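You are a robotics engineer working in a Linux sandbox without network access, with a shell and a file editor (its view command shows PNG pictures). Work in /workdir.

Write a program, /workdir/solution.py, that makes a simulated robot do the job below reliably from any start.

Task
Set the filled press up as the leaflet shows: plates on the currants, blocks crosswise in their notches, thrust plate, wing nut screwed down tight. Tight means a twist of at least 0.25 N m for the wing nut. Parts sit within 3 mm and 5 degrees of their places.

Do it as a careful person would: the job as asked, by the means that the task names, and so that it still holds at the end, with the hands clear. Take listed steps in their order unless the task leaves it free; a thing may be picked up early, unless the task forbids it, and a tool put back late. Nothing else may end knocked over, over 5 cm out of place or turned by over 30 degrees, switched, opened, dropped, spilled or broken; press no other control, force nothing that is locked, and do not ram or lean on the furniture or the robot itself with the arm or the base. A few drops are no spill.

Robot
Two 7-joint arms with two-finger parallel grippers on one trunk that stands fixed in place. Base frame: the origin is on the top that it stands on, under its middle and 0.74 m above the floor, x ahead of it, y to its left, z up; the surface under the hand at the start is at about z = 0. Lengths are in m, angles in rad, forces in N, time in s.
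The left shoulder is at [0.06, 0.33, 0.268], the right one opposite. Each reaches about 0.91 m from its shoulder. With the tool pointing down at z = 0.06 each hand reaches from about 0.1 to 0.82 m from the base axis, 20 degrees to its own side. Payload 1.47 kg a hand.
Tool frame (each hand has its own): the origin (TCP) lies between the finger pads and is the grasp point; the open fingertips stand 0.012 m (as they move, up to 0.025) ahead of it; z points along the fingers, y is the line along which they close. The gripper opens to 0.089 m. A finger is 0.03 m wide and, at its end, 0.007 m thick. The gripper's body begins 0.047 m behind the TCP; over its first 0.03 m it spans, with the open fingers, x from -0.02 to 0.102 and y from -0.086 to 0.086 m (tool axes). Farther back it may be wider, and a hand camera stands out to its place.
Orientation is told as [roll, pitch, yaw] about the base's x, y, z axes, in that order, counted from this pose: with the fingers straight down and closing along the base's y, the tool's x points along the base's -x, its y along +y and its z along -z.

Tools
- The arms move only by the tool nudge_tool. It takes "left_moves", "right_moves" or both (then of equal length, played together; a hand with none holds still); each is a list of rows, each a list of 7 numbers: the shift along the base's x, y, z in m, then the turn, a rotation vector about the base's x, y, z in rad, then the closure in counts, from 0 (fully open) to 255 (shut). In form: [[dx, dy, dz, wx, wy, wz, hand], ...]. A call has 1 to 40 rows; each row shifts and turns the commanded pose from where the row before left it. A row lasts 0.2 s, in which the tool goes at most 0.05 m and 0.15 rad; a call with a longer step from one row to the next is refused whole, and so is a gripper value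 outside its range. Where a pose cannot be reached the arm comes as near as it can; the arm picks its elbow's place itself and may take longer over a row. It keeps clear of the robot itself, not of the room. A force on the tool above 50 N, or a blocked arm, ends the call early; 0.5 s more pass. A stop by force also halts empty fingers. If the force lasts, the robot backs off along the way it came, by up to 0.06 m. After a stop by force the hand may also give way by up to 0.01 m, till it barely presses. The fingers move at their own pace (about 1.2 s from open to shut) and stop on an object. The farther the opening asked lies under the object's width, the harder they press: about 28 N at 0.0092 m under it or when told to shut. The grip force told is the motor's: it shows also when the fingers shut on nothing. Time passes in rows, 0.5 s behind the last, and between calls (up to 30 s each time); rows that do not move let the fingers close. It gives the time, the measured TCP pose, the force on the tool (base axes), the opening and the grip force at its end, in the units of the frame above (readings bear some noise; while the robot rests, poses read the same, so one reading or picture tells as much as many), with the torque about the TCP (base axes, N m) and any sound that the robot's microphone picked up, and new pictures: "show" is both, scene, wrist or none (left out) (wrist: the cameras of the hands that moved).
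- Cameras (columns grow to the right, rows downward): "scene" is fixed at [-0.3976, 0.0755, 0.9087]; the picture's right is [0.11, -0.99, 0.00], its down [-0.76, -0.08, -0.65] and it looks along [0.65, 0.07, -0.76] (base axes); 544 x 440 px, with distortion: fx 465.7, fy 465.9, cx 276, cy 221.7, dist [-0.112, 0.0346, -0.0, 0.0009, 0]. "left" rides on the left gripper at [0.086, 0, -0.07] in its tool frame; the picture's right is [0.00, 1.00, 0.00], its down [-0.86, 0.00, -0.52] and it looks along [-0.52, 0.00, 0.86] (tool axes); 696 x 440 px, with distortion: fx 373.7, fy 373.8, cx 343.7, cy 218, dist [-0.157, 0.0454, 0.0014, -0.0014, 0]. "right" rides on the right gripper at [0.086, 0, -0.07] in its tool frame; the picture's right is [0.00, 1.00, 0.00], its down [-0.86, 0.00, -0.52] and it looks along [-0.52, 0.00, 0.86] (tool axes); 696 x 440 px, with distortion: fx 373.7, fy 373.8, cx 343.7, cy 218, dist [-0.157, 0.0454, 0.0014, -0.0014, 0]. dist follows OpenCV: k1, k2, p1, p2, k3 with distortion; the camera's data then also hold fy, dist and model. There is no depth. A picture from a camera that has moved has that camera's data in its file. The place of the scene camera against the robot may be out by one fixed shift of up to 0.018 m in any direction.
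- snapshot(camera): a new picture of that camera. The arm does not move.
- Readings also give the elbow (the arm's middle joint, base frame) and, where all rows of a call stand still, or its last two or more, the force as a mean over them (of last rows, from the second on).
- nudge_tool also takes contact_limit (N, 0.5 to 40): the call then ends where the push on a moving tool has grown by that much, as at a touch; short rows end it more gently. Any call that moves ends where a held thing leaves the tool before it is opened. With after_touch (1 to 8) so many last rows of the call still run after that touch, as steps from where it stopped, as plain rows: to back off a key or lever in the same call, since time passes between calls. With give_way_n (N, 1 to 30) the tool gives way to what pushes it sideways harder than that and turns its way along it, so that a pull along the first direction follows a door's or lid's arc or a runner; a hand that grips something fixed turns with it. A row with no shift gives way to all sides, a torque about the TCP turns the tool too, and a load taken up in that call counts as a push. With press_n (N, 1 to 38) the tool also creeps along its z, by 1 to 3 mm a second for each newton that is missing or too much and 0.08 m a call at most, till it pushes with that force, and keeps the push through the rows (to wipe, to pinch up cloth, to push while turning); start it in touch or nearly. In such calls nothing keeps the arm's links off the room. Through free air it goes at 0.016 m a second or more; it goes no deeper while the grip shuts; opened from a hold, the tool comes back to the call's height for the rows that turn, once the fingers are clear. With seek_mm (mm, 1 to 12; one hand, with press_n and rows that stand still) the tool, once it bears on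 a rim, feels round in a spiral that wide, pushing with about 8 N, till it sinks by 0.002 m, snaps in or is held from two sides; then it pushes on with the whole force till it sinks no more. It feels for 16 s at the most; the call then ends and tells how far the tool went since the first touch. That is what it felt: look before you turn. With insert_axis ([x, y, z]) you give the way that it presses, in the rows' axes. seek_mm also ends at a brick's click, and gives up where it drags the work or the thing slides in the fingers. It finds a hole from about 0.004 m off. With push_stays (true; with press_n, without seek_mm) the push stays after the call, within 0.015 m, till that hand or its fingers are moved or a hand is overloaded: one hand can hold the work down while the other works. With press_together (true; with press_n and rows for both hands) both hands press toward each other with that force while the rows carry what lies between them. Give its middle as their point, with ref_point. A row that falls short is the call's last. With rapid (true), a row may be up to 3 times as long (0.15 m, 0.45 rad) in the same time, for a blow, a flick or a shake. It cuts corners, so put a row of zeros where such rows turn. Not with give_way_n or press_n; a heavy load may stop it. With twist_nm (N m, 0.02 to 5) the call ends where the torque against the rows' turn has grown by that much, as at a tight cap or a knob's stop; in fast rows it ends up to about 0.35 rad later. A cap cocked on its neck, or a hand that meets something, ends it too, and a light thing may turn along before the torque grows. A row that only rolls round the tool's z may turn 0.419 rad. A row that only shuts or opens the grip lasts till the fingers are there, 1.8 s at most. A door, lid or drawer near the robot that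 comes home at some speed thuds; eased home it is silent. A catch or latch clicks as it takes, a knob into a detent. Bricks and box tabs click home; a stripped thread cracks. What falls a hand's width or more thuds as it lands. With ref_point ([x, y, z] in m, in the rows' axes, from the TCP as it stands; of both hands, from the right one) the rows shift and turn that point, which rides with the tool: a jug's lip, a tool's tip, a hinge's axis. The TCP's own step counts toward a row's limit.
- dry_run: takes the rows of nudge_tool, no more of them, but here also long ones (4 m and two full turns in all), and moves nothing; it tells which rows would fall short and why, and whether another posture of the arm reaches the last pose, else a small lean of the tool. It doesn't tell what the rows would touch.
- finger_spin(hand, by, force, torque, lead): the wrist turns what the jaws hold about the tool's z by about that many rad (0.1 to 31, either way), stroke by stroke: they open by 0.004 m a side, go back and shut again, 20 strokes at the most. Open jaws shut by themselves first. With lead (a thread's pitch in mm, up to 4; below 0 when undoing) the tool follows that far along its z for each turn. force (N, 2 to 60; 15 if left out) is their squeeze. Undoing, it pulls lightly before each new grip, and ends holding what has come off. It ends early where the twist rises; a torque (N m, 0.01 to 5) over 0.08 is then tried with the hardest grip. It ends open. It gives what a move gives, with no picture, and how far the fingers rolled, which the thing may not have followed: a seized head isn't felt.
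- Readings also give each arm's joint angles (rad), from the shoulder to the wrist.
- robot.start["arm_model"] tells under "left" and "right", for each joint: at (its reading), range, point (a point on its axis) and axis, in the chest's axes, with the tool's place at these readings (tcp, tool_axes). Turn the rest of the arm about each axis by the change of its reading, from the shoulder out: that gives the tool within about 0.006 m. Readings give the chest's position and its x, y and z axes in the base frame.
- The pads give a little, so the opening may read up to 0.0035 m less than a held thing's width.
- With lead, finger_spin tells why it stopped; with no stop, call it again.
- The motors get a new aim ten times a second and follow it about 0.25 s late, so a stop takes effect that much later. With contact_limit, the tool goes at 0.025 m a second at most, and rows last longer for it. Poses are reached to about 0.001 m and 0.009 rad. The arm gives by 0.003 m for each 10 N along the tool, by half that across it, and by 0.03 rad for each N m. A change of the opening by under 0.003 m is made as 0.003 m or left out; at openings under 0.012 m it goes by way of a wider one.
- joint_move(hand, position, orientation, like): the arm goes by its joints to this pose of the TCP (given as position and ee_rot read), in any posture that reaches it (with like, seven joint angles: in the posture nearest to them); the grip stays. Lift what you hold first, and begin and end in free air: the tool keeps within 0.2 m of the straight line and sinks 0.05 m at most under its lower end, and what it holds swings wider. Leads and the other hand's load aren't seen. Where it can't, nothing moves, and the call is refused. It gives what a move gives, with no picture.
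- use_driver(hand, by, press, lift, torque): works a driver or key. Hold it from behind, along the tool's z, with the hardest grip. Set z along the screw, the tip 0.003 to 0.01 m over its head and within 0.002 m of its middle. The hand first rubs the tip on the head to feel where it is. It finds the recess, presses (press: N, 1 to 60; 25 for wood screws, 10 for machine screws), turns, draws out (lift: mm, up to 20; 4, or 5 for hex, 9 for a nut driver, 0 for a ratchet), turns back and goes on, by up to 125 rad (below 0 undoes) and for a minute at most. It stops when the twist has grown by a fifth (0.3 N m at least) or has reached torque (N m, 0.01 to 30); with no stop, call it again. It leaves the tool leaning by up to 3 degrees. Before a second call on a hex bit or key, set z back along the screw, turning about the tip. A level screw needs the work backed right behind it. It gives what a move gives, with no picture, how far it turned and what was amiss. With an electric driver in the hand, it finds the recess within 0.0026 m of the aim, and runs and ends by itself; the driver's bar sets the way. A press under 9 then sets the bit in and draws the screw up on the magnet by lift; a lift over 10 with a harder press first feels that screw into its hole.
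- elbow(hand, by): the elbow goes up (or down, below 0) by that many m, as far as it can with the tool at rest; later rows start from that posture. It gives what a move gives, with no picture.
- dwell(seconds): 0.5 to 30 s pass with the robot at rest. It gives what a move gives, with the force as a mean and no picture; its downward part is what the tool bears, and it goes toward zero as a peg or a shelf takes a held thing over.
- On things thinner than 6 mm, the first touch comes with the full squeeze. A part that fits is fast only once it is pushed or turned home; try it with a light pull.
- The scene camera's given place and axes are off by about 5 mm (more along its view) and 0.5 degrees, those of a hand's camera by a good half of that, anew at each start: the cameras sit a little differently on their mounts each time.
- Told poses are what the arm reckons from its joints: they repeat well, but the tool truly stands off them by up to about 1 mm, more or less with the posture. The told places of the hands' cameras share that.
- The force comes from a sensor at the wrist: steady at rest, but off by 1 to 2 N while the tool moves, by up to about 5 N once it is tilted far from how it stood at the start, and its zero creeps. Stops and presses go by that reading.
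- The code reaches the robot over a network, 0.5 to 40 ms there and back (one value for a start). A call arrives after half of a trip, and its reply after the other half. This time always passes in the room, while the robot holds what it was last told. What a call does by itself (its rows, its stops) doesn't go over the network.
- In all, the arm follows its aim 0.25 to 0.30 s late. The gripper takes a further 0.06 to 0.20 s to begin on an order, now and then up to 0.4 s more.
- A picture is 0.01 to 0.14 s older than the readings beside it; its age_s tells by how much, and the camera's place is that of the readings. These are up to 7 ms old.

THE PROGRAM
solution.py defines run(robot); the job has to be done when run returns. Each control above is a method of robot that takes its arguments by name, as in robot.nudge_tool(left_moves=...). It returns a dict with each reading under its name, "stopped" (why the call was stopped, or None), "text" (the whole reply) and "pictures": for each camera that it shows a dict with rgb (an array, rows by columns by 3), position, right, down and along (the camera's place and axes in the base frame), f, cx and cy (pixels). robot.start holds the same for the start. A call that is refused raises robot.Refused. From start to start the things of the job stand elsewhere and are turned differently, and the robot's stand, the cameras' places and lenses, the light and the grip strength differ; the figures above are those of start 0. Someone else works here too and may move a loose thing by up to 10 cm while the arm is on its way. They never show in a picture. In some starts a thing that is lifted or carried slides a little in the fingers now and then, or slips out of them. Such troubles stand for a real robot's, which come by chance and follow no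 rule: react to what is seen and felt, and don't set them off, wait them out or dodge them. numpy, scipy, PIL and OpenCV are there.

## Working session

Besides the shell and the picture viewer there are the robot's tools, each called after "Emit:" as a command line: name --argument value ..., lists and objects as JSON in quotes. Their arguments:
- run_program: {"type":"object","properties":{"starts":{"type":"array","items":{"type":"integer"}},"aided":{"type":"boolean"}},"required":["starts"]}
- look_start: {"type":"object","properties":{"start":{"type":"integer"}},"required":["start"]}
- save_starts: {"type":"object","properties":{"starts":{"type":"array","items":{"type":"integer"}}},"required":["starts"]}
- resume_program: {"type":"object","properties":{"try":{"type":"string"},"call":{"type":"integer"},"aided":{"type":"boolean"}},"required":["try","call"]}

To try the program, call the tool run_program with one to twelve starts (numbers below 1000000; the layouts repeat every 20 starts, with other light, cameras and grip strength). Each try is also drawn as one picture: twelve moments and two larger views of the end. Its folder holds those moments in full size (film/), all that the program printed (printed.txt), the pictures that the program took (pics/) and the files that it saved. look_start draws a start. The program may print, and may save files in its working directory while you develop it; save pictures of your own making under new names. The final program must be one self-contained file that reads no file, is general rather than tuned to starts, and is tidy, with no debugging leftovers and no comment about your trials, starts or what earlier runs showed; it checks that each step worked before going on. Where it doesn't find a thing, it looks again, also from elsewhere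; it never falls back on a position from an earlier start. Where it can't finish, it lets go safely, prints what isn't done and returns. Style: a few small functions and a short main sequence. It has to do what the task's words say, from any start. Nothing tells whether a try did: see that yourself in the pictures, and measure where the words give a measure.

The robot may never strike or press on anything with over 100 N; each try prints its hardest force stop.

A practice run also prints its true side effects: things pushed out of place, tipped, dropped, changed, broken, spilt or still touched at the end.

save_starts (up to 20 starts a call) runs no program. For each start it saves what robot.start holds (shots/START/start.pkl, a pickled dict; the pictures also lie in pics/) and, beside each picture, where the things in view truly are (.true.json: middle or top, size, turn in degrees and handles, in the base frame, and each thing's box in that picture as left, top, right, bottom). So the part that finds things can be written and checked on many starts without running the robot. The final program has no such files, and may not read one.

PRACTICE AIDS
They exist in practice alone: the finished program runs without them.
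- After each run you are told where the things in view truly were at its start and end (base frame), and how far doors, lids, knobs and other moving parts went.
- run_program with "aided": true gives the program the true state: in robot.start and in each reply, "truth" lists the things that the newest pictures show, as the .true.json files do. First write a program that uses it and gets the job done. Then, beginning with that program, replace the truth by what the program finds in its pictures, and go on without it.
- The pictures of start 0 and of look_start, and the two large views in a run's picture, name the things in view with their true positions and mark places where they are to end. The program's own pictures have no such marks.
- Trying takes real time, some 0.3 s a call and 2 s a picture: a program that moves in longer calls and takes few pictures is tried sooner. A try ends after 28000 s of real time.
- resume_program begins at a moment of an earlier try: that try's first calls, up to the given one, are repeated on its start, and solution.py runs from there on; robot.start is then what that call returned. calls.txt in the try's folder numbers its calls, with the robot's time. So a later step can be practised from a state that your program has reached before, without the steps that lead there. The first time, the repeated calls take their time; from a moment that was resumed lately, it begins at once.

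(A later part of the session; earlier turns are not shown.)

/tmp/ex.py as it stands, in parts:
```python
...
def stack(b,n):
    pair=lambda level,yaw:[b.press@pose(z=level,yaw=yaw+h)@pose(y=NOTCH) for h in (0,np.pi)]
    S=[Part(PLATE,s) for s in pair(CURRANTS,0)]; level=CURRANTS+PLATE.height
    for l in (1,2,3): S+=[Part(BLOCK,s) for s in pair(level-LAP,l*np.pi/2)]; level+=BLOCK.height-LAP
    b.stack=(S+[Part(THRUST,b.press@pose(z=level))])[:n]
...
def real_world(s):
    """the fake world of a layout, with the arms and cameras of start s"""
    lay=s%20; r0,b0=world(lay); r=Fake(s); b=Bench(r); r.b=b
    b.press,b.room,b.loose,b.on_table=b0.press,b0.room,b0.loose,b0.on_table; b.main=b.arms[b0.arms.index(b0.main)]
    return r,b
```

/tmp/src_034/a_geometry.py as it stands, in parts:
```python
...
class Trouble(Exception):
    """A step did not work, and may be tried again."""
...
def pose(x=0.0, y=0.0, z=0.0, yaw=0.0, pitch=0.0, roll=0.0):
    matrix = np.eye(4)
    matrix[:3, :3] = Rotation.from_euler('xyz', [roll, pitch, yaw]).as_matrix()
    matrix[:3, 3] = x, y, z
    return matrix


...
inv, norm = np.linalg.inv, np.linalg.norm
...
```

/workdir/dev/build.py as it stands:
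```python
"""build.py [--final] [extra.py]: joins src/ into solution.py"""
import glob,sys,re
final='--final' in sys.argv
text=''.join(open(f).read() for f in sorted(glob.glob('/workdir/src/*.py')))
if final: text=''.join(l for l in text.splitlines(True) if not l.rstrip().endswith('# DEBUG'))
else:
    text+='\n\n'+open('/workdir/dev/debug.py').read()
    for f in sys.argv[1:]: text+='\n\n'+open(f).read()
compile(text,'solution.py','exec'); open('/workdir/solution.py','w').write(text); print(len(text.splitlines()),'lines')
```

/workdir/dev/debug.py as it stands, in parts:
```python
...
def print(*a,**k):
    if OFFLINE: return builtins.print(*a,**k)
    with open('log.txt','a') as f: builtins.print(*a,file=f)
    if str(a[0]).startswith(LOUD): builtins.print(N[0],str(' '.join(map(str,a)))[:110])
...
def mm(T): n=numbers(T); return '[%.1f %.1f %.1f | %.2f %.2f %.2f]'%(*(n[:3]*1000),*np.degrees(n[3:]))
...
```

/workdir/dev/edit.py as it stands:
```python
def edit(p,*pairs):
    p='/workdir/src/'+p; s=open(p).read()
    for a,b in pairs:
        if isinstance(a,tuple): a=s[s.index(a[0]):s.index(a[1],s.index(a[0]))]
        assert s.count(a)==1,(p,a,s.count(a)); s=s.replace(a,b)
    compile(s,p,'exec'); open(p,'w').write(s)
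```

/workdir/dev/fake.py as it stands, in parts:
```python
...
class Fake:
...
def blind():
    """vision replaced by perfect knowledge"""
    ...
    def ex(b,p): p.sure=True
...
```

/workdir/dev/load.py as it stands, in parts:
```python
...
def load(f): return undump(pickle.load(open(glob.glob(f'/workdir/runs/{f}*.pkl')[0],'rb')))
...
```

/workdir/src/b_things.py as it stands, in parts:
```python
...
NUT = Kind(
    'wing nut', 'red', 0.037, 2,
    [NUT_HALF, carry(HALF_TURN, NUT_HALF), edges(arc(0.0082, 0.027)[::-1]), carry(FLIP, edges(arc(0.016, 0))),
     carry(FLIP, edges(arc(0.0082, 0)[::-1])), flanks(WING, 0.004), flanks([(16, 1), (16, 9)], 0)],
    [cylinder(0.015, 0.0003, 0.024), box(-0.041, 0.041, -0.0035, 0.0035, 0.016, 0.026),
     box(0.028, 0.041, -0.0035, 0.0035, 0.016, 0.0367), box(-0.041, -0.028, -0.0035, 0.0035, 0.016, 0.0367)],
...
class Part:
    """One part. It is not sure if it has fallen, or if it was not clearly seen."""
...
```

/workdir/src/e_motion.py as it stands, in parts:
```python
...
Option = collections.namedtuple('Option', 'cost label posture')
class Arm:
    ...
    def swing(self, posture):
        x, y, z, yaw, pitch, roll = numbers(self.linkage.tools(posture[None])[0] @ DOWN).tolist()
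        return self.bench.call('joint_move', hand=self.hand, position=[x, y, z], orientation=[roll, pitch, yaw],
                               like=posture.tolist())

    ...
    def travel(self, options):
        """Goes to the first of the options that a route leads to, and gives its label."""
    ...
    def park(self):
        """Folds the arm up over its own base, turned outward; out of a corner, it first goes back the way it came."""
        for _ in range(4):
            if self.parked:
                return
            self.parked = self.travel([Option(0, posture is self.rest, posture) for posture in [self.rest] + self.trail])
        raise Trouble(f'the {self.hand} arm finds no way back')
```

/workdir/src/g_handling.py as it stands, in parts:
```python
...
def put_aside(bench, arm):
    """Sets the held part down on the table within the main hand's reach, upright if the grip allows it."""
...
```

```bash
cd /workdir; cat src/g_handling.py; cat /tmp/all.sh; cat /tmp/t.py; cat /tmp/ex.py; cat /tmp/e3.py; nproc
```

```text
# ---------------------------------------------------------------- moving parts

Shove = collections.namedtuple('Shove', 'gain start shift dragging')
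LIFT = 0.035        # how far the hand draws back with a part before it goes its way


def opening_for(grip):
    return max(grip.width + 0.014, 0.03)


def approach(place, grip):
    """The tool's way to a grip: where it sees the whole part from, where it slows down, and the grip itself."""
    tool = place @ grip.hold @ pose(z=0.018, roll=grip.lean) @ pose(z=-0.018)
    return [tool @ pose(inv(grip.hold)[0, 3], 0, -0.09), tool @ pose(z=-0.035), tool]


def ways_to_take(arm, choices, solids, alone=True):
    """The arm's options among pairs of a part's place and a grip; those with the fingers down come first."""
    options = []
    for opening in {opening_for(grip) for _, grip in choices}:
        ways = [(choice, approach(*choice)) for choice in choices if opening_for(choice[1]) == opening]
        for cost, (place, grip), posture in arm.options(ways, solids, opening, alone):
            slant = (place @ grip.hold)[2, 2] + 1 + 3 * abs(grip.lean)
            options.append(Option(cost + slant, (place, grip), posture))
    return sorted(options, key=lambda option: option.cost)


def ways_to(bench, arm, part, grips):
    """The arm's options to lift a loose part out, clear of the press, but not by a grip that has failed twice."""
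    def serves(tool):
        lifted = part.points() - np.linspace(0.01, LIFT, 4)[:, None, None] * tool[:3, 2]
        clear = bench.on_press(part) or distance(lifted, placed(bench.press, PRESS)).min() > -0.005
        return tool[2, 2] < -0.3 and clear and bench.failures(tool) < 2

    choices = [(part.place, grip) for grip in grips if serves(part.place @ grip.hold)]
    return ways_to_take(arm, choices, bench.obstacles(part))


def release(arm):
    arm.held = None
    arm.fingers(min(arm.held_width + 0.012, 0.089))
    arm.back_off(0.03, 0.01)
    arm.back_off(0.07)


def close_on(arm, kind, place, grip):
    """Goes the rest of an approach and shuts the fingers; backs off if the part is not between them."""
    _, low, tool = approach(place, grip)
    arm.held_width = grip.width
    arm.fingers(opening_for(grip))
    blocked = arm.glide(low) or arm.glide(tool, 0.005, contact_limit=5)
    if not blocked:
        arm.fingers(0)
    print('  closed', blocked, arm.reading('grip_width'), grip.width)  # DEBUG
    if blocked or abs(arm.reading('grip_width') - grip.width) > max(0.005, 0.16 * grip.width):
        release(arm)
        raise Trouble(f'the {kind.name} was not between the fingers')
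    arm.held = Part(kind, max((inv(grip.hold) @ turn for turn in kind.turns), key=lambda held: held[1, 1]))
    arm.held_width = arm.reading('grip_width')


def measure_held(arm, solids=(), more_views=()):
    """Sees how the part sits in the fingers now, if the camera shows it."""
    view, part = arm.look(), arm.held
    square, askew = (fit([view, *more_views], part.kind, arm.tool() @ part.place, freedom, solids)
                     for freedom in (IN_HAND, ANYHOW))
    place, share = askew if askew[1] > square[1] + 0.12 else square
    print('  held', mm(DOWN @ inv(arm.tool()) @ place), 'share %.2f' % share)  # DEBUG
    dump(arm.bench, 'held')  # DEBUG
    part.sure = share > 0.4
    if part.sure:
        part.place = inv(arm.tool()) @ place
    return view


def drift(bench, view, solids):
    """How the press seems displaced in a close picture: the error of the arm's reckoning in this posture."""
    spread = [0.001, 0.001, 0.001, 0.003] + [1e-6] * 6
    share, press, _ = fit_staves([view], bench.press, spread, solids_of(bench.stack) + solids)
    print('  drift %.2f' % share, mm(inv(bench.press) @ press))  # DEBUG
    return press @ inv(bench.press) if share > 0.5 and norm((press - bench.press)[:3, 3]) < 0.003 else pose()


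def let_go(bench, arm, *slots):
    """Lets go of the held part, and sees where it has come to rest: where it was held, or in the slot below."""
    part = arm.held
    part.place, part.sure = arm.tool() @ part.place, False
    bench.loose.append(part)
    release(arm)
    view = arm.look()
    place, share = best_of(fit([view], part.kind, start, ANYHOW, bench.spindle()) for start in (part.place, *slots))
    part.place, part.sure = inv(drift(bench, view, placed(place, part.kind.solids))) @ place, share > 0.65
    print('  lies', mm(inv(bench.press) @ part.place), 'share %.2f' % share, mm(part.place))  # DEBUG
    dump(bench, 'placed')  # DEBUG


def look_again(bench, arm, part):
    """The part as the hand above it sees it now; raises Trouble if it is not where it was thought to be."""
    expected, count = Part(part.kind, part.place, sure=False), len(bench.loose)
    bench.notice([arm.look()], part)
    dump(bench, 'hover')  # DEBUG
    for seen, turn in itertools.product(bench.loose, part.kind.turns):
        off = step_between(expected.place, seen.place @ turn) / [0.03, 0.03, 0.03, 0.3, 0.3, 0.3]
        if seen.kind is part.kind and norm(off) < 1:
            seen.place = seen.place @ turn
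            print('  seen', mm(seen.place), 'was off by', mm(inv(expected.place) @ seen.place))  # DEBUG
            return seen
    if len(bench.loose) < count:
        bench.loose.append(expected)
    raise Trouble(f'the {part.kind.name} is no longer where it was')


def grasp(bench, arm, part, grips):
    """Takes a loose part with one of the grips, and lifts it."""
    arm.other().park()
    arm.fingers(0.05)
    grip = arm.travel(ways_to(bench, arm, part, grips))[1]
    bench.tried.append(part.place @ grip.hold)
    part = look_again(bench, arm, part)
    grips = [grip._replace(hold=grip.hold @ pose(z=-back)) for back in (0, 0.002, 0.004)]
    grips = [grip for grip in grips if ways_to_take(arm, [(part.place, grip)], bench.obstacles(part))]
    if not grips:
        raise Trouble(f'the {part.kind.name} needs another grip')
    part.sure = False
    close_on(arm, part.kind, part.place, grips[0])
    bench.tried.pop()
    bench.loose.remove(part)
    if not bench.on_press(part):
        arm.back_off(LIFT, 0.01)
    elif arm.move([0, 0, SPINDLE_TOP + 0.02 - part.points()[:, 2].min()], 0.005, contact_limit=10):
        let_go(bench, arm)
        raise Trouble(f'the {part.kind.name} is caught on the press')
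    measure_held(arm)


def room_at(bench, spots, but=None):
    """How much bare table there is round each spot; the table reaches a little beyond where things have stood."""
    fence = ConvexHull(bench.on_table).equations
    rooms = [distance(spots, bench.obstacles(but)[1:]), 0.07 - (spots[:, :2] @ fence[:, :2].T + fence[:, 2]).max(1)]
    return np.min(rooms + [norm((spots - arm.linkage.shoulder)[:, :2], axis=1) - 0.12 for arm in bench.arms], axis=0)


def free_places(bench, kind):
    """Places on the bare table, with the main hand's cost of taking a part there."""
    spots = carry(bench.press, np.vstack([arc(radius, 0.02, count=25)[1:] for radius in (0.21, 0.27, 0.33, 0.39)]))
    rooms = {(x, y): room for (x, y, _), room in zip(spots, room_at(bench, spots)) if room > 0.055}
    choices = [(pose(x, y, 0, yaw), kind.holds[0]) for x, y in rooms for yaw in all_round(6)]
    return {id(place): (place, cost + 40 * max(0.085 - rooms[tuple(place[:2, 3])], 0))
            for cost, (place, _), _ in reversed(ways_to_take(bench.main, choices, bench.obstacles()))}.values()


def put_aside(bench, arm):
    """Sets the held part down on the table within the main hand's reach, upright if the grip allows it."""
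    arm.other().park()
    part, places = arm.held, free_places(bench, arm.held.kind)
    hanging = DOWN @ part.place
    for rest in part.kind.rests + [shifted(hanging, [0, 0, -carry(hanging, part.kind.points)[:, 2].min()])]:
        tools = [(place @ rest @ turn @ inv(part.place), cost)
                 for place, cost in places for turn in part.kind.turns[:2]]
        ways = [((tool, cost), [shifted(tool, [0, 0, 0.06]), shifted(tool, [0, 0, 0.004]), tool @ pose(z=-0.1)])
                for tool, cost in tools]
        options = sorted(arm.options(ways, bench.obstacles()), key=lambda option: option.cost + 2 * option.label[1])
        if options:
            break
    arm.glide(shifted(arm.travel(options)[0], [0, 0, 0.06]))
    measure_held(arm)
    arm.move([0, 0, -0.08], 0.002, contact_limit=3)
    let_go(bench, arm)


def fit_together(one, other, gap=0.002):
    """Whether a hand can come to the other grip while the one is held, with this gap between the hands."""
    balls, coming = hand_balls(one.width + 0.012), hand_balls(opening_for(other))
    gaps = norm(carry(one.hold, balls[:, :3])[:, None] - carry(other.hold, coming[:, :3]), axis=-1)
    from_another_side = one.hold[:3, 2] @ other.hold[:3, 2] < 0.4
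    return from_another_side and not other.lean and (gaps - balls[:, 3:] - coming[:, 3]).min() > gap


def meetings(giver, grip):
    """Places in the air for the held part at which each hand comes from its own side."""
    ends = np.array([arm.linkage.shoulder for arm in (giver, giver.other())])
    across = unit(ends[1] - ends[0])
    facing = Rotation.align_vectors([across], [unit(giver.held.place[2, :3] - grip.hold[:3, 2])])[0]
    for x, y, z, roll in itertools.product((0.2, 0.32), (-0.2, -0.1, 0, 0.1, 0.2), (-0.13, -0.05, 0.08), all_round(8)):
        place = pose(*ends.mean(0) + [x, y, z])
        place[:3, :3] = (Rotation.from_rotvec(roll * across) * facing).as_matrix()
        yield place, grip


def hand_over(bench, giver):
    """Passes the held part to the other hand, which takes it by its upper side."""
    taker, part = giver.other(), giver.held
    held = Grip(inv(part.place), giver.held_width, 0)
    grips = [grip for grip in part.kind.tops if fit_together(held, grip, -0.001)]
    taking = ways_to_take(taker, [choice for grip in grips for choice in meetings(giver, grip)], bench.obstacles())
    ways = [(cost + 3 * place[2, 3] + (norm((place - bench.press)[:2, 3]) < 0.17), [place @ inv(part.place)])
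            for cost, (place, _), _ in taking]
    giving = giver.options(sorted(ways, key=lambda way: way[0])[:400], bench.obstacles())
    taker.fingers(0.05)
    for option in sorted(giving, key=lambda option: option.cost + option.label)[:18:3]:
        if giver.route(option.posture):
            giver.travel([option])
            measure_held(giver)
            choices = [(giver.tool() @ part.place, grip) for grip in grips]
            options = ways_to_take(taker, choices, bench.obstacles(), alone=False)
            if any(taker.route(option.posture) for option in options[:6]):
                grip = taker.travel(options)[1]
                measure_held(giver, more_views=[taker.look()])
                dump(bench, 'meet')  # DEBUG
                close_on(taker, part.kind, giver.tool() @ part.place, grip)
                release(giver)
                measure_held(taker)
                return
    raise Trouble(f'the hands find no way to turn the {part.kind.name} over')


def top_at(part, point):
    """The part's highest point over a point of the table."""
    column = np.linspace([0, 0, 0.15], 0, 76) + point * [1, 1, 0]
    return column[distance(column, part.solids()).clip(0).argmin()]


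def fingertips_at(behind, tops):
    """Poses of the shut hand, upright and leaning: on the table behind a part, and bearing on points of its top."""
    leans = [(0, 0), *itertools.product(all_round(4), (0.5, 1))]
    for (turn, pitch), spin in itertools.product(leans, all_round(4)):
        tool = behind @ pose(yaw=turn, pitch=pitch) @ pose(z=fingertip(0), yaw=spin) @ DOWN
        lowest = [*-np.sign(tool[2, :2].round(2)) * [0.014, 0.006], fingertip(0) - 0.005]
        yield tool, False
        yield from ((shifted(tool, top - carry(tool, lowest)), True) for top in tops)


def shoves(bench, part):
    """Ways not yet tried to push or drag a part along the table, each labelled with its Shove."""
    points = part.points()
    for yaw, length in itertools.product(numbers(part.place)[3] + all_round(16), (0.04, 0.1)):
        frame = pose(*points.mean(0)[:2], 0.008, yaw)
        ahead = carry(inv(frame), points)[:, 0]
        behind, shift = frame @ pose(ahead.min() - 0.02), length * frame[:3, 0]
        tops = [top_at(part, some.mean(0)) for some in (points, points[ahead > ahead.max() - 0.014])]
        rooms = np.array([room_at(bench, points + share * shift, part) for share in (0, 0.2, 0.5, 0.9)])
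        free, gain = rooms.min() >= min(rooms[0].min() - 0.001, 0.002), (rooms[-1].min() + rooms[-1].mean()) / 2
        for start, dragging in fingertips_at(behind, tops):
            if free and not bench.failures(start):
                label = Shove(gain - 0.03 * dragging, start, shift, dragging)
                yield label, [start @ pose(z=-0.08), start, shifted(start, shift)]


def shove(bench, part):
    """Moves a part that no grip can get at into the open."""
    def price(option):
        return option.cost - 40 * option.label.gain

    ways = [] if bench.on_press(part) else list(shoves(bench, part))
    choices = {arm: sorted(arm.options(ways, bench.obstacles(part), 0.001, True), key=price) for arm in bench.arms}
    part.sure = False
    if not any(choices.values()):
        raise Trouble(f'neither hand can get at the {part.kind.name}')
    arm = min(filter(choices.get, choices), key=lambda arm: price(choices[arm][0]))
    arm.other().park()
    arm.fingers(0)
    _, start, shift, dragging = arm.travel(choices[arm])
    print('SHOVE', arm.hand, dragging, mm(part.place), mm(start @ DOWN), shift)  # DEBUG
    bench.tried.append(start)
    if not arm.glide(start, 0.005, contact_limit=4):
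        arm.move(shift, 0.005, contact_limit=8)
        arm.move(-0.1 * shift)
    elif dragging:
        arm.move(shift, 0.005, press_n=6, insert_axis=[0, 0, -1])
    arm.back_off(0.08)


def bring_near(bench, parts):
    """Sets one of the parts upright within the main hand's reach; one that lies tipped over goes by both hands."""
    for tipped in (False, True):
        choices = []
        for arm, part in itertools.product(bench.arms, parts):
            grips = part.kind.tops
            if tipped:
                grips = [grip for grip in part.kind.grips if any(fit_together(grip, top) for top in part.kind.tops)]
            choices += [(option.cost, arm, part, grips) for option in ways_to(bench, arm, part, grips)[:1]]
        if choices:
            _, arm, part, grips = min(choices, key=lambda choice: choice[0])
            print('BRING', arm.hand, part.kind.name, 'tipped' * tipped, mm(part.place), N)  # DEBUG
            grasp(bench, arm, part, grips)
            if tipped:
                hand_over(bench, arm)
            return put_aside(bench, arm.other() if tipped else arm)
    return shove(bench, parts[0])
export OMP_NUM_THREADS=1; (timeout 560 python3 -u $1 0 1 2 3 4 5 6 7 8 9 > /tmp/o1.txt 2>&1 &  timeout 560 python3 -u $1 10 11 12 13 14 15 16 17 18 19 > /tmp/o2.txt 2>&1; wait); cat /tmp/o1.txt /tmp/o2.txt | sed 's/ \[[0-9]*\]$//' | awk '/^==/{delete s} !s[$0]++' | cut -c1-200
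exec(open('/workdir/dev/fake.py').read()); blind()
import builtins
for i in map(int,sys.argv[1:]):
    t=time.time(); r,b=world(i); builtins.print('== layout',i,b.main.hand,len(b.loose),mm(b.press))
    try:
        b.main.other().park(); list(build(b)); withdraw(b)
    except (Trouble,Impasse,SystemExit) as e: builtins.print('FAIL',e)
    builtins.print('   calls',r.n,'time %.0f'%(time.time()-t),'routes',np.percentile(ROUTES,[50,90,100],axis=0).T.round(1).tolist(),ROUTES.clear() or '',flush=True)
exec(open('/workdir/dev/fake.py').read())
def pv(run,n,b,opening=0.089):
    v=picview(f'/workdir/runs/{run}/pics/{n}'); arm=b.arms['right' in n]
    tool=v.camera@inv(arm.lens); v.blind=placed(tool,finger_solids(opening)); return v
def calibrate(run,b):
    N_=[f.split('/')[-1][:-5] for f in sorted(glob.glob(f'/workdir/runs/{run}/pics/0[0-4]*_left.json'))]
    V=[pv(run,n,b) for n in N_]; V=[v for v in V if norm((v.camera@inv(b.main.lens)-b.press)[:2,3])<0.02][:6]
    sh,press,mount=fit_staves(V,b.press,[0.005,0.005,1e-6,0.05]+[0.005]*6); print('mount',len(V),sh,mm(press),mm(mount)); b.press=press; return mount
def views(run,names,b,mount):
    out=[pv(run,n,b) for n in names]
    for v in out: v.camera=v.camera@mount
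    return out
def stack(b,n):
    pair=lambda level,yaw:[b.press@pose(z=level,yaw=yaw+h)@pose(y=NOTCH) for h in (0,np.pi)]
    S=[Part(PLATE,s) for s in pair(CURRANTS,0)]; level=CURRANTS+PLATE.height
    for l in (1,2,3): S+=[Part(BLOCK,s) for s in pair(level-LAP,l*np.pi/2)]; level+=BLOCK.height-LAP
    b.stack=(S+[Part(THRUST,b.press@pose(z=level))])[:n]
CASES=[('036_start300',0,6,['279_left','281_left','284_left','286_left'],(0.31,0.354)),('036_start316',16,2,['103_left','105_left','109_left','111_left'],(0.37,0.02)),('036_start316',16,8,['364_left','366_left','368_left','370_left'],(0.42,-0.05)),('036_start300',0,8,['343_left','345_left','347_left','349_left'],(0.347,0.22))]
def case(i):
    run,lay,n,names,at=CASES[i]
    r,b=world(lay); b.press=pose(0.3465,0.2193,0,np.radians(-135)); m=calibrate(run,b); stack(b,n); b.loose=[]
    return b,views(run,names,b,m),at
def real_world(s):
    """the fake world of a layout, with the arms and cameras of start s"""
    lay=s%20; r0,b0=world(lay); r=Fake(s); b=Bench(r); r.b=b
    b.press,b.room,b.loose,b.on_table=b0.press,b0.room,b0.loose,b0.on_table; b.main=b.arms[b0.arms.index(b0.main)]
    return r,b
exec(open('/tmp/ex.py').read())
import builtins
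held,q=pickle.load(open('/tmp/h307.pkl','rb')); blind()
rng=np.random.default_rng(1)
for k in range(10):
    r,b=real_world(307); b.press=pose(0.45,-0.04,0,np.pi); stack(b,9); b.loose=[]
    R=b.arms[1]; L=b.arms[0]; L.swing(L.rest); L.parked=True; R.swing(q); r.s['right_grip_width']=0.027; R.held_width=0.027; R.closure=255
    grip=min(NUT.grips,key=lambda g:norm(g.hold-inv(held)))
    R.held=Part(NUT,held if k==0 else inv(grip.hold) if k==1 else pose(*rng.normal(0,0.003,3),*rng.normal(0,0.04,3))@held)
    n=[fit_together(Grip(inv(R.held.place),0.027,0),t) for t in NUT.tops].count(True); out=[]
    t=time.time(); p=free_places(b,NUT)
    part=R.held
    for rest in NUT.rests:
        tools = [(place @ turn @ rest @ inv(part.place), cost) for place, cost in p for turn in part.kind.turns[:2]]
        ways = [((tool, cost), [shifted(tool, [0, 0, 0.06]), shifted(tool, [0, 0, 0.004]), tool @ pose(z=-0.1)]) for tool, cost in tools]
        out.append(len(R.options(ways,b.obstacles())))
    try: hand_over(b,R); res='ok'
    except Trouble as e: res=e
    builtins.print(k,mm(DOWN@part.place),'fits',n,'places',len(p),out,res,'%.0fs'%(time.time()-t),flush=True)
2
```

```bash
cd /workdir; cat > /tmp/p.py <<'EOF'
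import sys; sys.path.insert(0,'/workdir/dev'); from edit import edit
edit('e_motion.py',('''        for _ in range(4):
            if self.parked:
                return
            self.parked = self.travel([Option(0, posture is self.rest, posture) for posture in [self.rest] + self.trail])
        raise Trouble(f'the {self.hand} arm finds no way back')''','''        for _ in range(4):
            if not self.parked:
                self.parked = self.travel([Option(0, end is self.rest, end) for end in [self.rest] + self.trail])
        if not self.parked:
            raise Trouble(f'the {self.hand} arm finds no way back')'''))
EOF
python3 /tmp/p.py; python3 dev/build.py; cat dev/fake.py; cat > /tmp/e7.py <<'EOF'
exec(open('/tmp/ex.py').read())
import builtins
held,q=pickle.load(open('/tmp/h307.pkl','rb')); blind()
rng=np.random.default_rng(1)
for k in range(6):
    r,b=real_world(307); b.press=pose(0.45,-0.04,0,np.pi); stack(b,9); b.loose=[]
    R=b.arms[1]; L=b.arms[0]; L.swing(L.rest); L.parked=True; R.swing(q); r.s['right_grip_width']=0.027; R.held_width=0.027; R.closure=255
    grip=min(NUT.grips,key=lambda g:norm(g.hold-inv(held)))
    R.held=Part(NUT,held if k==0 else inv(grip.hold) if k==1 else pose(*rng.normal(0,0.003,3),*rng.normal(0,0.04,3))@held)
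    part=R.held
    t=time.time()
    try: put_aside(b,R); res='ok'
    except Trouble as e: res=e
    builtins.print(k,res,[mm(p.place) for p in b.loose],'%.0fs'%(time.time()-t),flush=True)
EOF
OMP_NUM_THREADS=1 timeout 500 python3 /tmp/e7.py 2>&1 | cut -c1-200
```

```text
1686 lines
exec(open('/workdir/dev/load.py').read())
class Fake:
    class Refused(Exception): pass
    def __init__(s,i): s.start=start(i); s.s=dict(s.start); s.s['stopped']=None; s.s['text']=''; s.n=0; s.L={h:Linkage(s.start,h) for h in ('left','right')}; s.b=None; s.floor=None
    def joint_move(s,hand,position,orientation,like):
        s.s=dict(s.s); s.s['stopped']=None; s.s[hand+'_position']=position; s.s[hand+'_ee_rot']=orientation; s.s[hand+'_joint angles']=like; s.n+=1; return s.s
    def nudge_tool(s,left_moves=None,right_moves=None,**k):
        h='left' if left_moves else 'right'; s.s=dict(s.s); s.s['stopped']=None; T=pose(*s.s[h+'_position'],*s.s[h+'_ee_rot'][::-1])@DOWN
        rows=left_moves or right_moves; q=[s.s[h+'_joint angles']]; arm=s.b.arms[h=='right']; tot=np.sum(rows,0)
        if k.get('contact_limit')==3:
            floor=s.floor if s.floor and rows[0][2]>-0.0015 else None
            z=(T@arm.held.place)[2,3]-floor if floor else carry(T,arm.held.points())[:,2].min()
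            if z<-tot[2]: rows=[[0,0,-z,0,0,0,rows[0][6]]]; s.s['stopped']='changed by as much'
        if k.get('contact_limit')==7: s.s['stopped']='changed by as much'
        if k.get('twist_nm')==0.25: s.s['stopped']='changed by as much'; s.s[h+'_torque']=[0,0,1]
        for j,r in enumerate(rows):
            T[:3,3]+=r[:3]; T[:3,:3]=Rotation.from_rotvec(r[3:6]).as_matrix()@T[:3,:3]
            if j%4==3 or j==len(rows)-1: q,ok=s.L[h].solve([T],q)
        if not ok[0]: print('  !! nudge short',h,mm(T@DOWN),q[0])
        n=numbers(T@DOWN); s.s[h+'_position']=n[:3]; s.s[h+'_ee_rot']=n[3:][::-1]; s.s[h+'_joint angles']=q[0]; s.s[h+'_grip_width']=0.089*(1-r[6]/255) if r[6]<255 else arm.held_width; s.n+=1
        return s.s
import os
def world(i):
    P,L=pickle.load(open(f'/workdir/dev/world{i}.pkl','rb'))
    r=Fake(i); b=Bench(r); r.b=b; b.press=P; b.room+=placed(L@pose(0.012),LEAFLET.solids)+placed(P@pose(0,0.43,0,np.pi),[WALL])
    K={k.name:k for k in KINDS}
    b.loose=[Part(K[t['name']],pose(*t['centre'][:2],0,np.radians(t['yaw']))@pose(0,-0.003*(t['name']=='pressing plate'))) for t in truth(i) if t['name'] in K]
    b.on_table=[P[:2,3],L[:2,3]]+[a.linkage.shoulder[:2] for a in b.arms]+[p.place[:2,3] for p in b.loose]
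    b.main=min(b.arms, key=lambda arm: norm(arm.linkage.shoulder - P[:3, 3]) - 0.1 * (arm.hand == 'left'))
    for a in b.arms:
        q=a.reading('joint angles'); q[6]-=2.6*np.sign(q[6]); a.swing(q)
    return r,b
def blind():
    """vision replaced by perfect knowledge"""
    g=globals()
    g['fit']=lambda views,kind,start,freedom,solids=():(start,1.0)
    g['drift']=lambda *a:pose()
    g['see_nut']=lambda b,nut:(setattr(nut,'place',pose(*b.press[:2,3],0.216,numbers(nut.place)[3])),numbers(nut.place))[1]
    Bench.notice=lambda *a,**k:None
    Arm.look=lambda s:None
    def ex(b,p): p.sure=True
    g['examine']=ex
    def la(b,k): raise SystemExit('  missing in truth: '+k.name)
    g['look_around']=la
    _lo=lower_onto
    def lo(b,slots,*a): b.robot.floor=slots[0][2,3]; return _lo(b,slots,*a)
    g['lower_onto']=lo
    _tr=Arm.travel
    def tr(s,o):
        try: return _tr(s,o)
        except Trouble: import traceback; _print('     no way:',len(o),[f.name for f in traceback.extract_stack()[-4:-1]],mm(s.tool()@DOWN),s.reading('joint angles'),o[0].posture if o else ''); raise
    Arm.travel=tr
    _ro=Arm.route; g['ROUTES']=[]
    def ro(s,goal): t=time.time(); w=_ro(s,goal); ROUTES.append((time.time()-t,len(w))); return w
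    Arm.route=ro
    _bn=bring_near
    def bn(b,parts):
        try: return _bn(b,parts)
        except Trouble as e:
            if 'neither' in str(e): raise SystemExit('neither '+mm(parts[0].place))
            raise
    g['bring_near']=bn
    _print=g['print']
    g['print']=lambda *a:_print(*a) if str(a[0]).startswith(('Trying','  !!','  put','Not')) else None
0 ok ['[660.0 -40.0 15.8 | 120.00 -0.00 -90.00]'] 2s
1 ok ['[660.0 -40.0 15.8 | 120.00 0.00 -90.00]'] 2s
2 ok ['[660.0 -40.0 15.8 | 120.00 0.00 -90.00]'] 2s
3 ok ['[660.0 -40.0 15.8 | 120.00 0.00 -90.00]'] 2s
4 ok ['[660.0 -40.0 15.8 | 120.00 0.00 -90.00]'] 2s
5 ok ['[660.0 -40.0 15.8 | 120.00 -0.00 -90.00]'] 2s
```

```bash
cd /workdir; bash /tmp/all.sh /tmp/t.py | cut -c1-140
```

```text
== layout 0 left 10 [350.0 220.0 0.0 | -135.00 0.00 0.00]
   calls 226 time 19 routes [[0.2, 0.5, 1.0], [3.0, 3.0, 4.0]] 
== layout 1 left 10 [410.0 220.0 0.0 | -135.00 0.00 0.00]
   calls 203 time 14 routes [[0.2, 0.5, 2.0], [3.0, 3.4, 5.0]] 
== layout 2 left 10 [415.0 220.0 0.0 | -135.00 0.00 0.00]
   calls 180 time 9 routes [[0.2, 0.6, 0.9], [3.0, 3.0, 4.0]] 
== layout 3 left 10 [415.0 215.0 0.0 | -135.00 0.00 0.00]
   calls 203 time 16 routes [[0.2, 0.9, 1.9], [3.0, 4.0, 5.0]] 
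== layout 4 left 10 [450.0 -40.0 0.0 | 180.00 0.00 0.00]
   calls 248 time 24 routes [[0.1, 0.6, 1.6], [3.0, 3.0, 5.0]] 
== layout 5 left 10 [415.0 220.0 0.0 | -135.00 0.00 0.00]
   calls 213 time 13 routes [[0.1, 0.4, 0.8], [3.0, 3.0, 4.0]] 
== layout 6 left 10 [415.0 220.0 0.0 | -135.00 0.00 0.00]
   calls 182 time 9 routes [[0.2, 0.7, 1.2], [3.0, 3.0, 5.0]] 
== layout 7 left 10 [450.0 -40.0 0.0 | 180.00 0.00 0.00]
   calls 234 time 19 routes [[0.1, 0.5, 2.8], [3.0, 4.0, 6.0]] 
== layout 8 left 10 [415.0 215.0 0.0 | -135.00 0.00 0.00]
   calls 208 time 10 routes [[0.2, 0.4, 0.8], [3.0, 3.0, 5.0]] 
== layout 9 left 10 [415.0 225.0 0.0 | -135.00 0.00 0.00]
   calls 205 time 12 routes [[0.2, 0.7, 0.9], [3.0, 3.0, 4.0]] 
== layout 10 left 10 [415.0 220.0 0.0 | -135.00 0.00 0.00]
   calls 196 time 14 routes [[0.2, 0.5, 1.9], [3.0, 3.0, 5.0]] 
== layout 11 left 10 [345.0 150.0 0.0 | -135.00 0.00 0.00]
   calls 194 time 12 routes [[0.2, 0.5, 1.0], [3.0, 3.6, 5.0]] 
== layout 12 left 10 [380.0 185.0 0.0 | -135.00 0.00 0.00]
   calls 218 time 16 routes [[0.2, 0.5, 0.7], [3.0, 3.0, 5.0]] 
== layout 13 left 10 [415.0 220.0 0.0 | -135.00 0.00 0.00]
   calls 182 time 13 routes [[0.2, 1.1, 1.8], [3.0, 3.0, 5.0]] 
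== layout 14 left 10 [410.0 225.0 0.0 | -135.00 0.00 0.00]
   calls 182 time 6 routes [[0.1, 0.3, 0.6], [3.0, 3.0, 3.0]] 
== layout 15 left 10 [415.0 220.0 0.0 | -135.00 0.00 0.00]
   calls 204 time 15 routes [[0.2, 0.8, 1.8], [3.0, 3.4, 5.0]] 
== layout 16 left 10 [350.0 220.0 0.0 | -135.00 0.00 0.00]
   calls 231 time 18 routes [[0.1, 0.4, 1.9], [3.0, 3.0, 4.0]] 
== layout 17 left 10 [450.0 -35.0 0.0 | 180.00 0.00 0.00]
   calls 231 time 18 routes [[0.2, 0.6, 1.4], [3.0, 3.0, 5.0]] 
== layout 18 left 10 [450.0 -45.0 0.0 | 180.00 0.00 0.00]
   calls 225 time 18 routes [[0.2, 0.4, 0.9], [3.0, 3.0, 4.0]] 
== layout 19 left 10 [380.0 255.0 0.0 | -135.00 0.00 0.00]
   calls 234 time 13 routes [[0.1, 0.5, 0.8], [3.0, 3.0, 4.0]] 
```

```bash
cd /workdir; cat dev/exam.py; ls runs | tail -30; ls runs/03[0-4]*/*examine* | wc -l
```

```text
exec(open('/workdir/dev/load.py').read())
def slots_of(b):
    def pair(level, yaw): return [b.press @ pose(z=level, yaw=yaw + half) @ pose(y=NOTCH) for half in (0, np.pi)]
    n=len(b.stack)
    if n<2: kind,sl=PLATE,pair(CURRANTS,0)
    else:
        level=np.mean([p.place[2,3] for p in b.stack[:2]])+PLATE.height+((n-2)//2)*0.014
        if n<8: kind,sl=BLOCK,pair(level-LAP,(n//2)*np.pi/2)
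        elif n==8: kind,sl=THRUST,[b.press@pose(z=level)]
        else: return {NUT:[b.press @ pose(z=SPINDLE_TOP-0.01, yaw=yaw) for yaw in all_round(8, 2)]}
    return {kind:[s for s in sl if not any(p.sits_in(s) for p in b.stack if p.kind is kind)]}
for f in sorted(sum((glob.glob(f'/workdir/runs/{g}*_examine.pkl') for g in sys.argv[1:]),[])):
    b=undump(pickle.load(open(f,'rb'))); d=[p for p in b.loose if not p.sure]
    if not d: continue
    b.open_slots=slots_of(b); d=d[0]; before=collections.Counter(p.kind.name for p in b.loose); t=time.time()
    print(f[14:],d.kind.name,mm(d.place)); old=[(p.kind,p.place) for p in b.loose if p is not d]
    b.notice(b.views,fallen=d); after=collections.Counter(p.kind.name for p in b.loose)
    print('    ->',[(p.kind.name,mm(p.place)) for p in b.loose if not any(k is p.kind and norm((q-p.place)[:3,3])<0.008 for k,q in old)],'LOST' if before-after else '',dict(before-after) or '','EXTRA' if after-before else '',dict(after-before) or '','%.0fs'%(time.time()-t),flush=True)
030_start186
031_start186
032_start186
033_start200
034_start201
034_start203
034_start204
034_start206
034_start207
034_start208
034_start210
034_start212
035_start302
035_start305
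035_start309
035_start311
035_start313
035_start314
035_start315
035_start317
036_start300
036_start301
036_start303
036_start304
036_start306
036_start307
036_start316
036_start318
038_start316
made
36
```

```bash
cd /workdir; export OMP_NUM_THREADS=1; (timeout 420 python3 -u dev/exam.py '034_start20[1-4]/' > /tmp/x1.txt 2>&1 & timeout 420 python3 -u dev/exam.py '034_start2[01][6780]/' '034_start212/' > /tmp/x2.txt 2>&1; wait); cat /tmp/x1.txt /tmp/x2.txt | grep -v hunted | cut -c1-200
```

```text
034_start201/0046_examine.pkl pressing plate [478.0 491.5 0.0 | 126.74 0.00 0.00]
    -> [('pressing plate', '[389.8 491.1 -0.3 | 126.84 0.00 0.15]')]     42s
034_start201/0087_examine.pkl pressing plate [581.6 278.1 0.0 | 0.00 0.00 0.00]
    -> [('pressing plate', '[665.2 274.6 31.7 | -154.49 0.01 -179.62]')]     23s
034_start203/0069_examine.pkl pressing plate [386.9 379.7 0.0 | -142.26 0.00 0.00]
    -> [('pressing plate', '[395.5 462.4 -0.0 | -140.15 -0.07 0.30]')]     36s
034_start203/0154_examine.pkl press block [561.7 1.2 0.0 | 0.00 0.00 0.00]
    -> [('press block', '[679.8 -50.5 9.9 | 68.07 0.19 88.76]')]     27s
034_start203/0176_examine.pkl press block [562.9 203.7 0.0 | 0.00 0.00 0.00]
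    -> [('press block', '[579.2 273.9 10.3 | -172.14 -0.07 90.08]')]     21s
034_start203/0196_examine.pkl press block [195.8 109.9 0.0 | 0.00 0.00 0.00]
    -> [('press block', '[188.1 156.4 10.6 | 38.60 0.19 89.34]')]     23s
034_start203/0215_examine.pkl press block [269.8 272.1 0.0 | 0.00 0.00 0.00]
    -> [('press block', '[269.5 272.2 0.5 | 62.20 0.21 0.16]')]     31s
034_start203/0345_examine.pkl press block [199.1 157.5 0.0 | 0.00 0.00 0.00]
    -> [('press block', '[224.5 141.0 10.4 | -80.32 -0.03 89.91]')]     22s
034_start203/0397_examine.pkl press block [330.1 -98.7 0.0 | 0.00 0.00 0.00]
    -> [('press block', '[290.5 -124.2 10.3 | 98.84 -0.06 90.11]')]     28s
034_start203/0415_examine.pkl press block [290.8 -124.6 0.0 | 0.00 0.00 0.00]
    -> [('press block', '[290.2 -124.0 10.3 | 98.92 -0.02 89.94]')]     28s
034_start203/0522_examine.pkl press block [679.6 -49.9 10.4 | 67.82 0.38 89.18]
    -> [('press block', '[609.0 -13.0 9.8 | 71.78 -0.05 87.90]')]     25s
034_start206/0173_examine.pkl press block [109.0 -95.9 0.0 | 0.00 0.00 0.00]
    -> [('press block', '[110.0 -95.4 -0.5 | -146.15 -0.18 -0.05]')]     34s
034_start206/0194_examine.pkl press block [145.2 -90.0 0.0 | 0.00 0.00 0.00]
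    -> [('press block', '[160.5 -111.6 9.9 | -94.43 0.10 89.95]')]     26s
034_start206/0215_examine.pkl press block [244.9 150.1 0.0 | 0.00 0.00 0.00]
    -> [('press block', '[249.0 165.7 10.0 | 83.19 -0.04 89.88]')]     26s
034_start206/0238_examine.pkl press block [213.4 48.5 0.0 | 0.00 0.00 0.00]
    -> [('press block', '[201.2 83.4 9.7 | 68.22 -0.01 89.99]')]     26s
034_start206/0418_examine.pkl wing nut [574.8 294.3 0.0 | 0.00 0.00 0.00]
    -> [('wing nut', '[684.5 373.8 15.4 | -167.45 -8.17 87.05]')]     18s
034_start207/0044_examine.pkl pressing plate [476.1 59.3 134.5 | 0.00 0.00 0.00]
    -> [('pressing plate', '[484.7 244.2 -0.9 | 6.52 0.09 0.15]')]     42s
034_start207/0081_examine.pkl pressing plate [681.3 -83.8 0.0 | 0.00 0.00 0.00]
    -> [('pressing plate', '[673.0 -72.8 -0.2 | -49.18 -0.04 -0.11]')]     26s
034_start207/0166_examine.pkl press block [250.5 -20.6 0.0 | 0.00 0.00 0.00]
    -> [('press block', '[250.3 -17.8 0.0 | -6.81 0.00 0.00]')]     36s
034_start207/0355_examine.pkl wing nut [856.0 -71.1 0.0 | 0.00 0.00 0.00]
    -> [('wing nut', '[876.6 -106.5 15.7 | -34.91 15.88 91.78]')]     18s
034_start207/0439_examine.pkl wing nut [833.9 -26.4 15.9 | -34.54 -7.58 89.89]
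    -> [('wing nut', '[830.6 9.4 16.5 | -49.07 -15.32 93.67]')]     19s
034_start208/0173_examine.pkl press block [224.2 295.5 0.0 | 88.16 0.00 0.00]
    -> [('press block', '[264.8 354.4 -1.4 | -78.12 -0.98 -0.13]')]     33s
034_start210/0109_examine.pkl press block [318.3 -76.3 0.0 | 32.51 0.00 0.00]
    -> [('press block', '[319.6 -23.2 -0.3 | 32.86 -0.13 0.18]')]     35s
034_start210/0205_examine.pkl press block [396.0 198.7 174.6 | 133.08 -1.19 -12.04]
    -> [('press block', '[397.2 198.6 176.9 | 133.11 -0.16 -14.63]')]     41s
034_start212/0064_examine.pkl pressing plate [296.0 378.4 0.0 | 54.27 0.00 0.00]
    -> [('pressing plate', '[354.3 405.4 -0.5 | 55.16 0.01 0.07]')]     25s
```

```bash
cd /workdir; python3 dev/build.py --final; grep -c DEBUG solution.py; grep -n BLOB solution.py | head -2; awk 'length>120' solution.py; python3 -m pyflakes solution.py 2>&1 | head; python3 -c "
import ast,sys
src=open('solution.py').read(); t=ast.parse(src)
import re,collections
names=[n.name for n in ast.walk(t) if isinstance(n,(ast.FunctionDef,ast.ClassDef))]+[x.id for n in t.body if isinstance(n,ast.Assign) for x in ast.walk(n.targets[0]) if isinstance(x,ast.Name)]
print([n for n in names if len(re.findall(r'\b'+n+r'\b',src))<2])
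"; cp solution.py /tmp/final_039.py; wc -l solution.py
```

```text
1615 lines
0
python3.13: No module named pyflakes
[]
1615 solution.py
```

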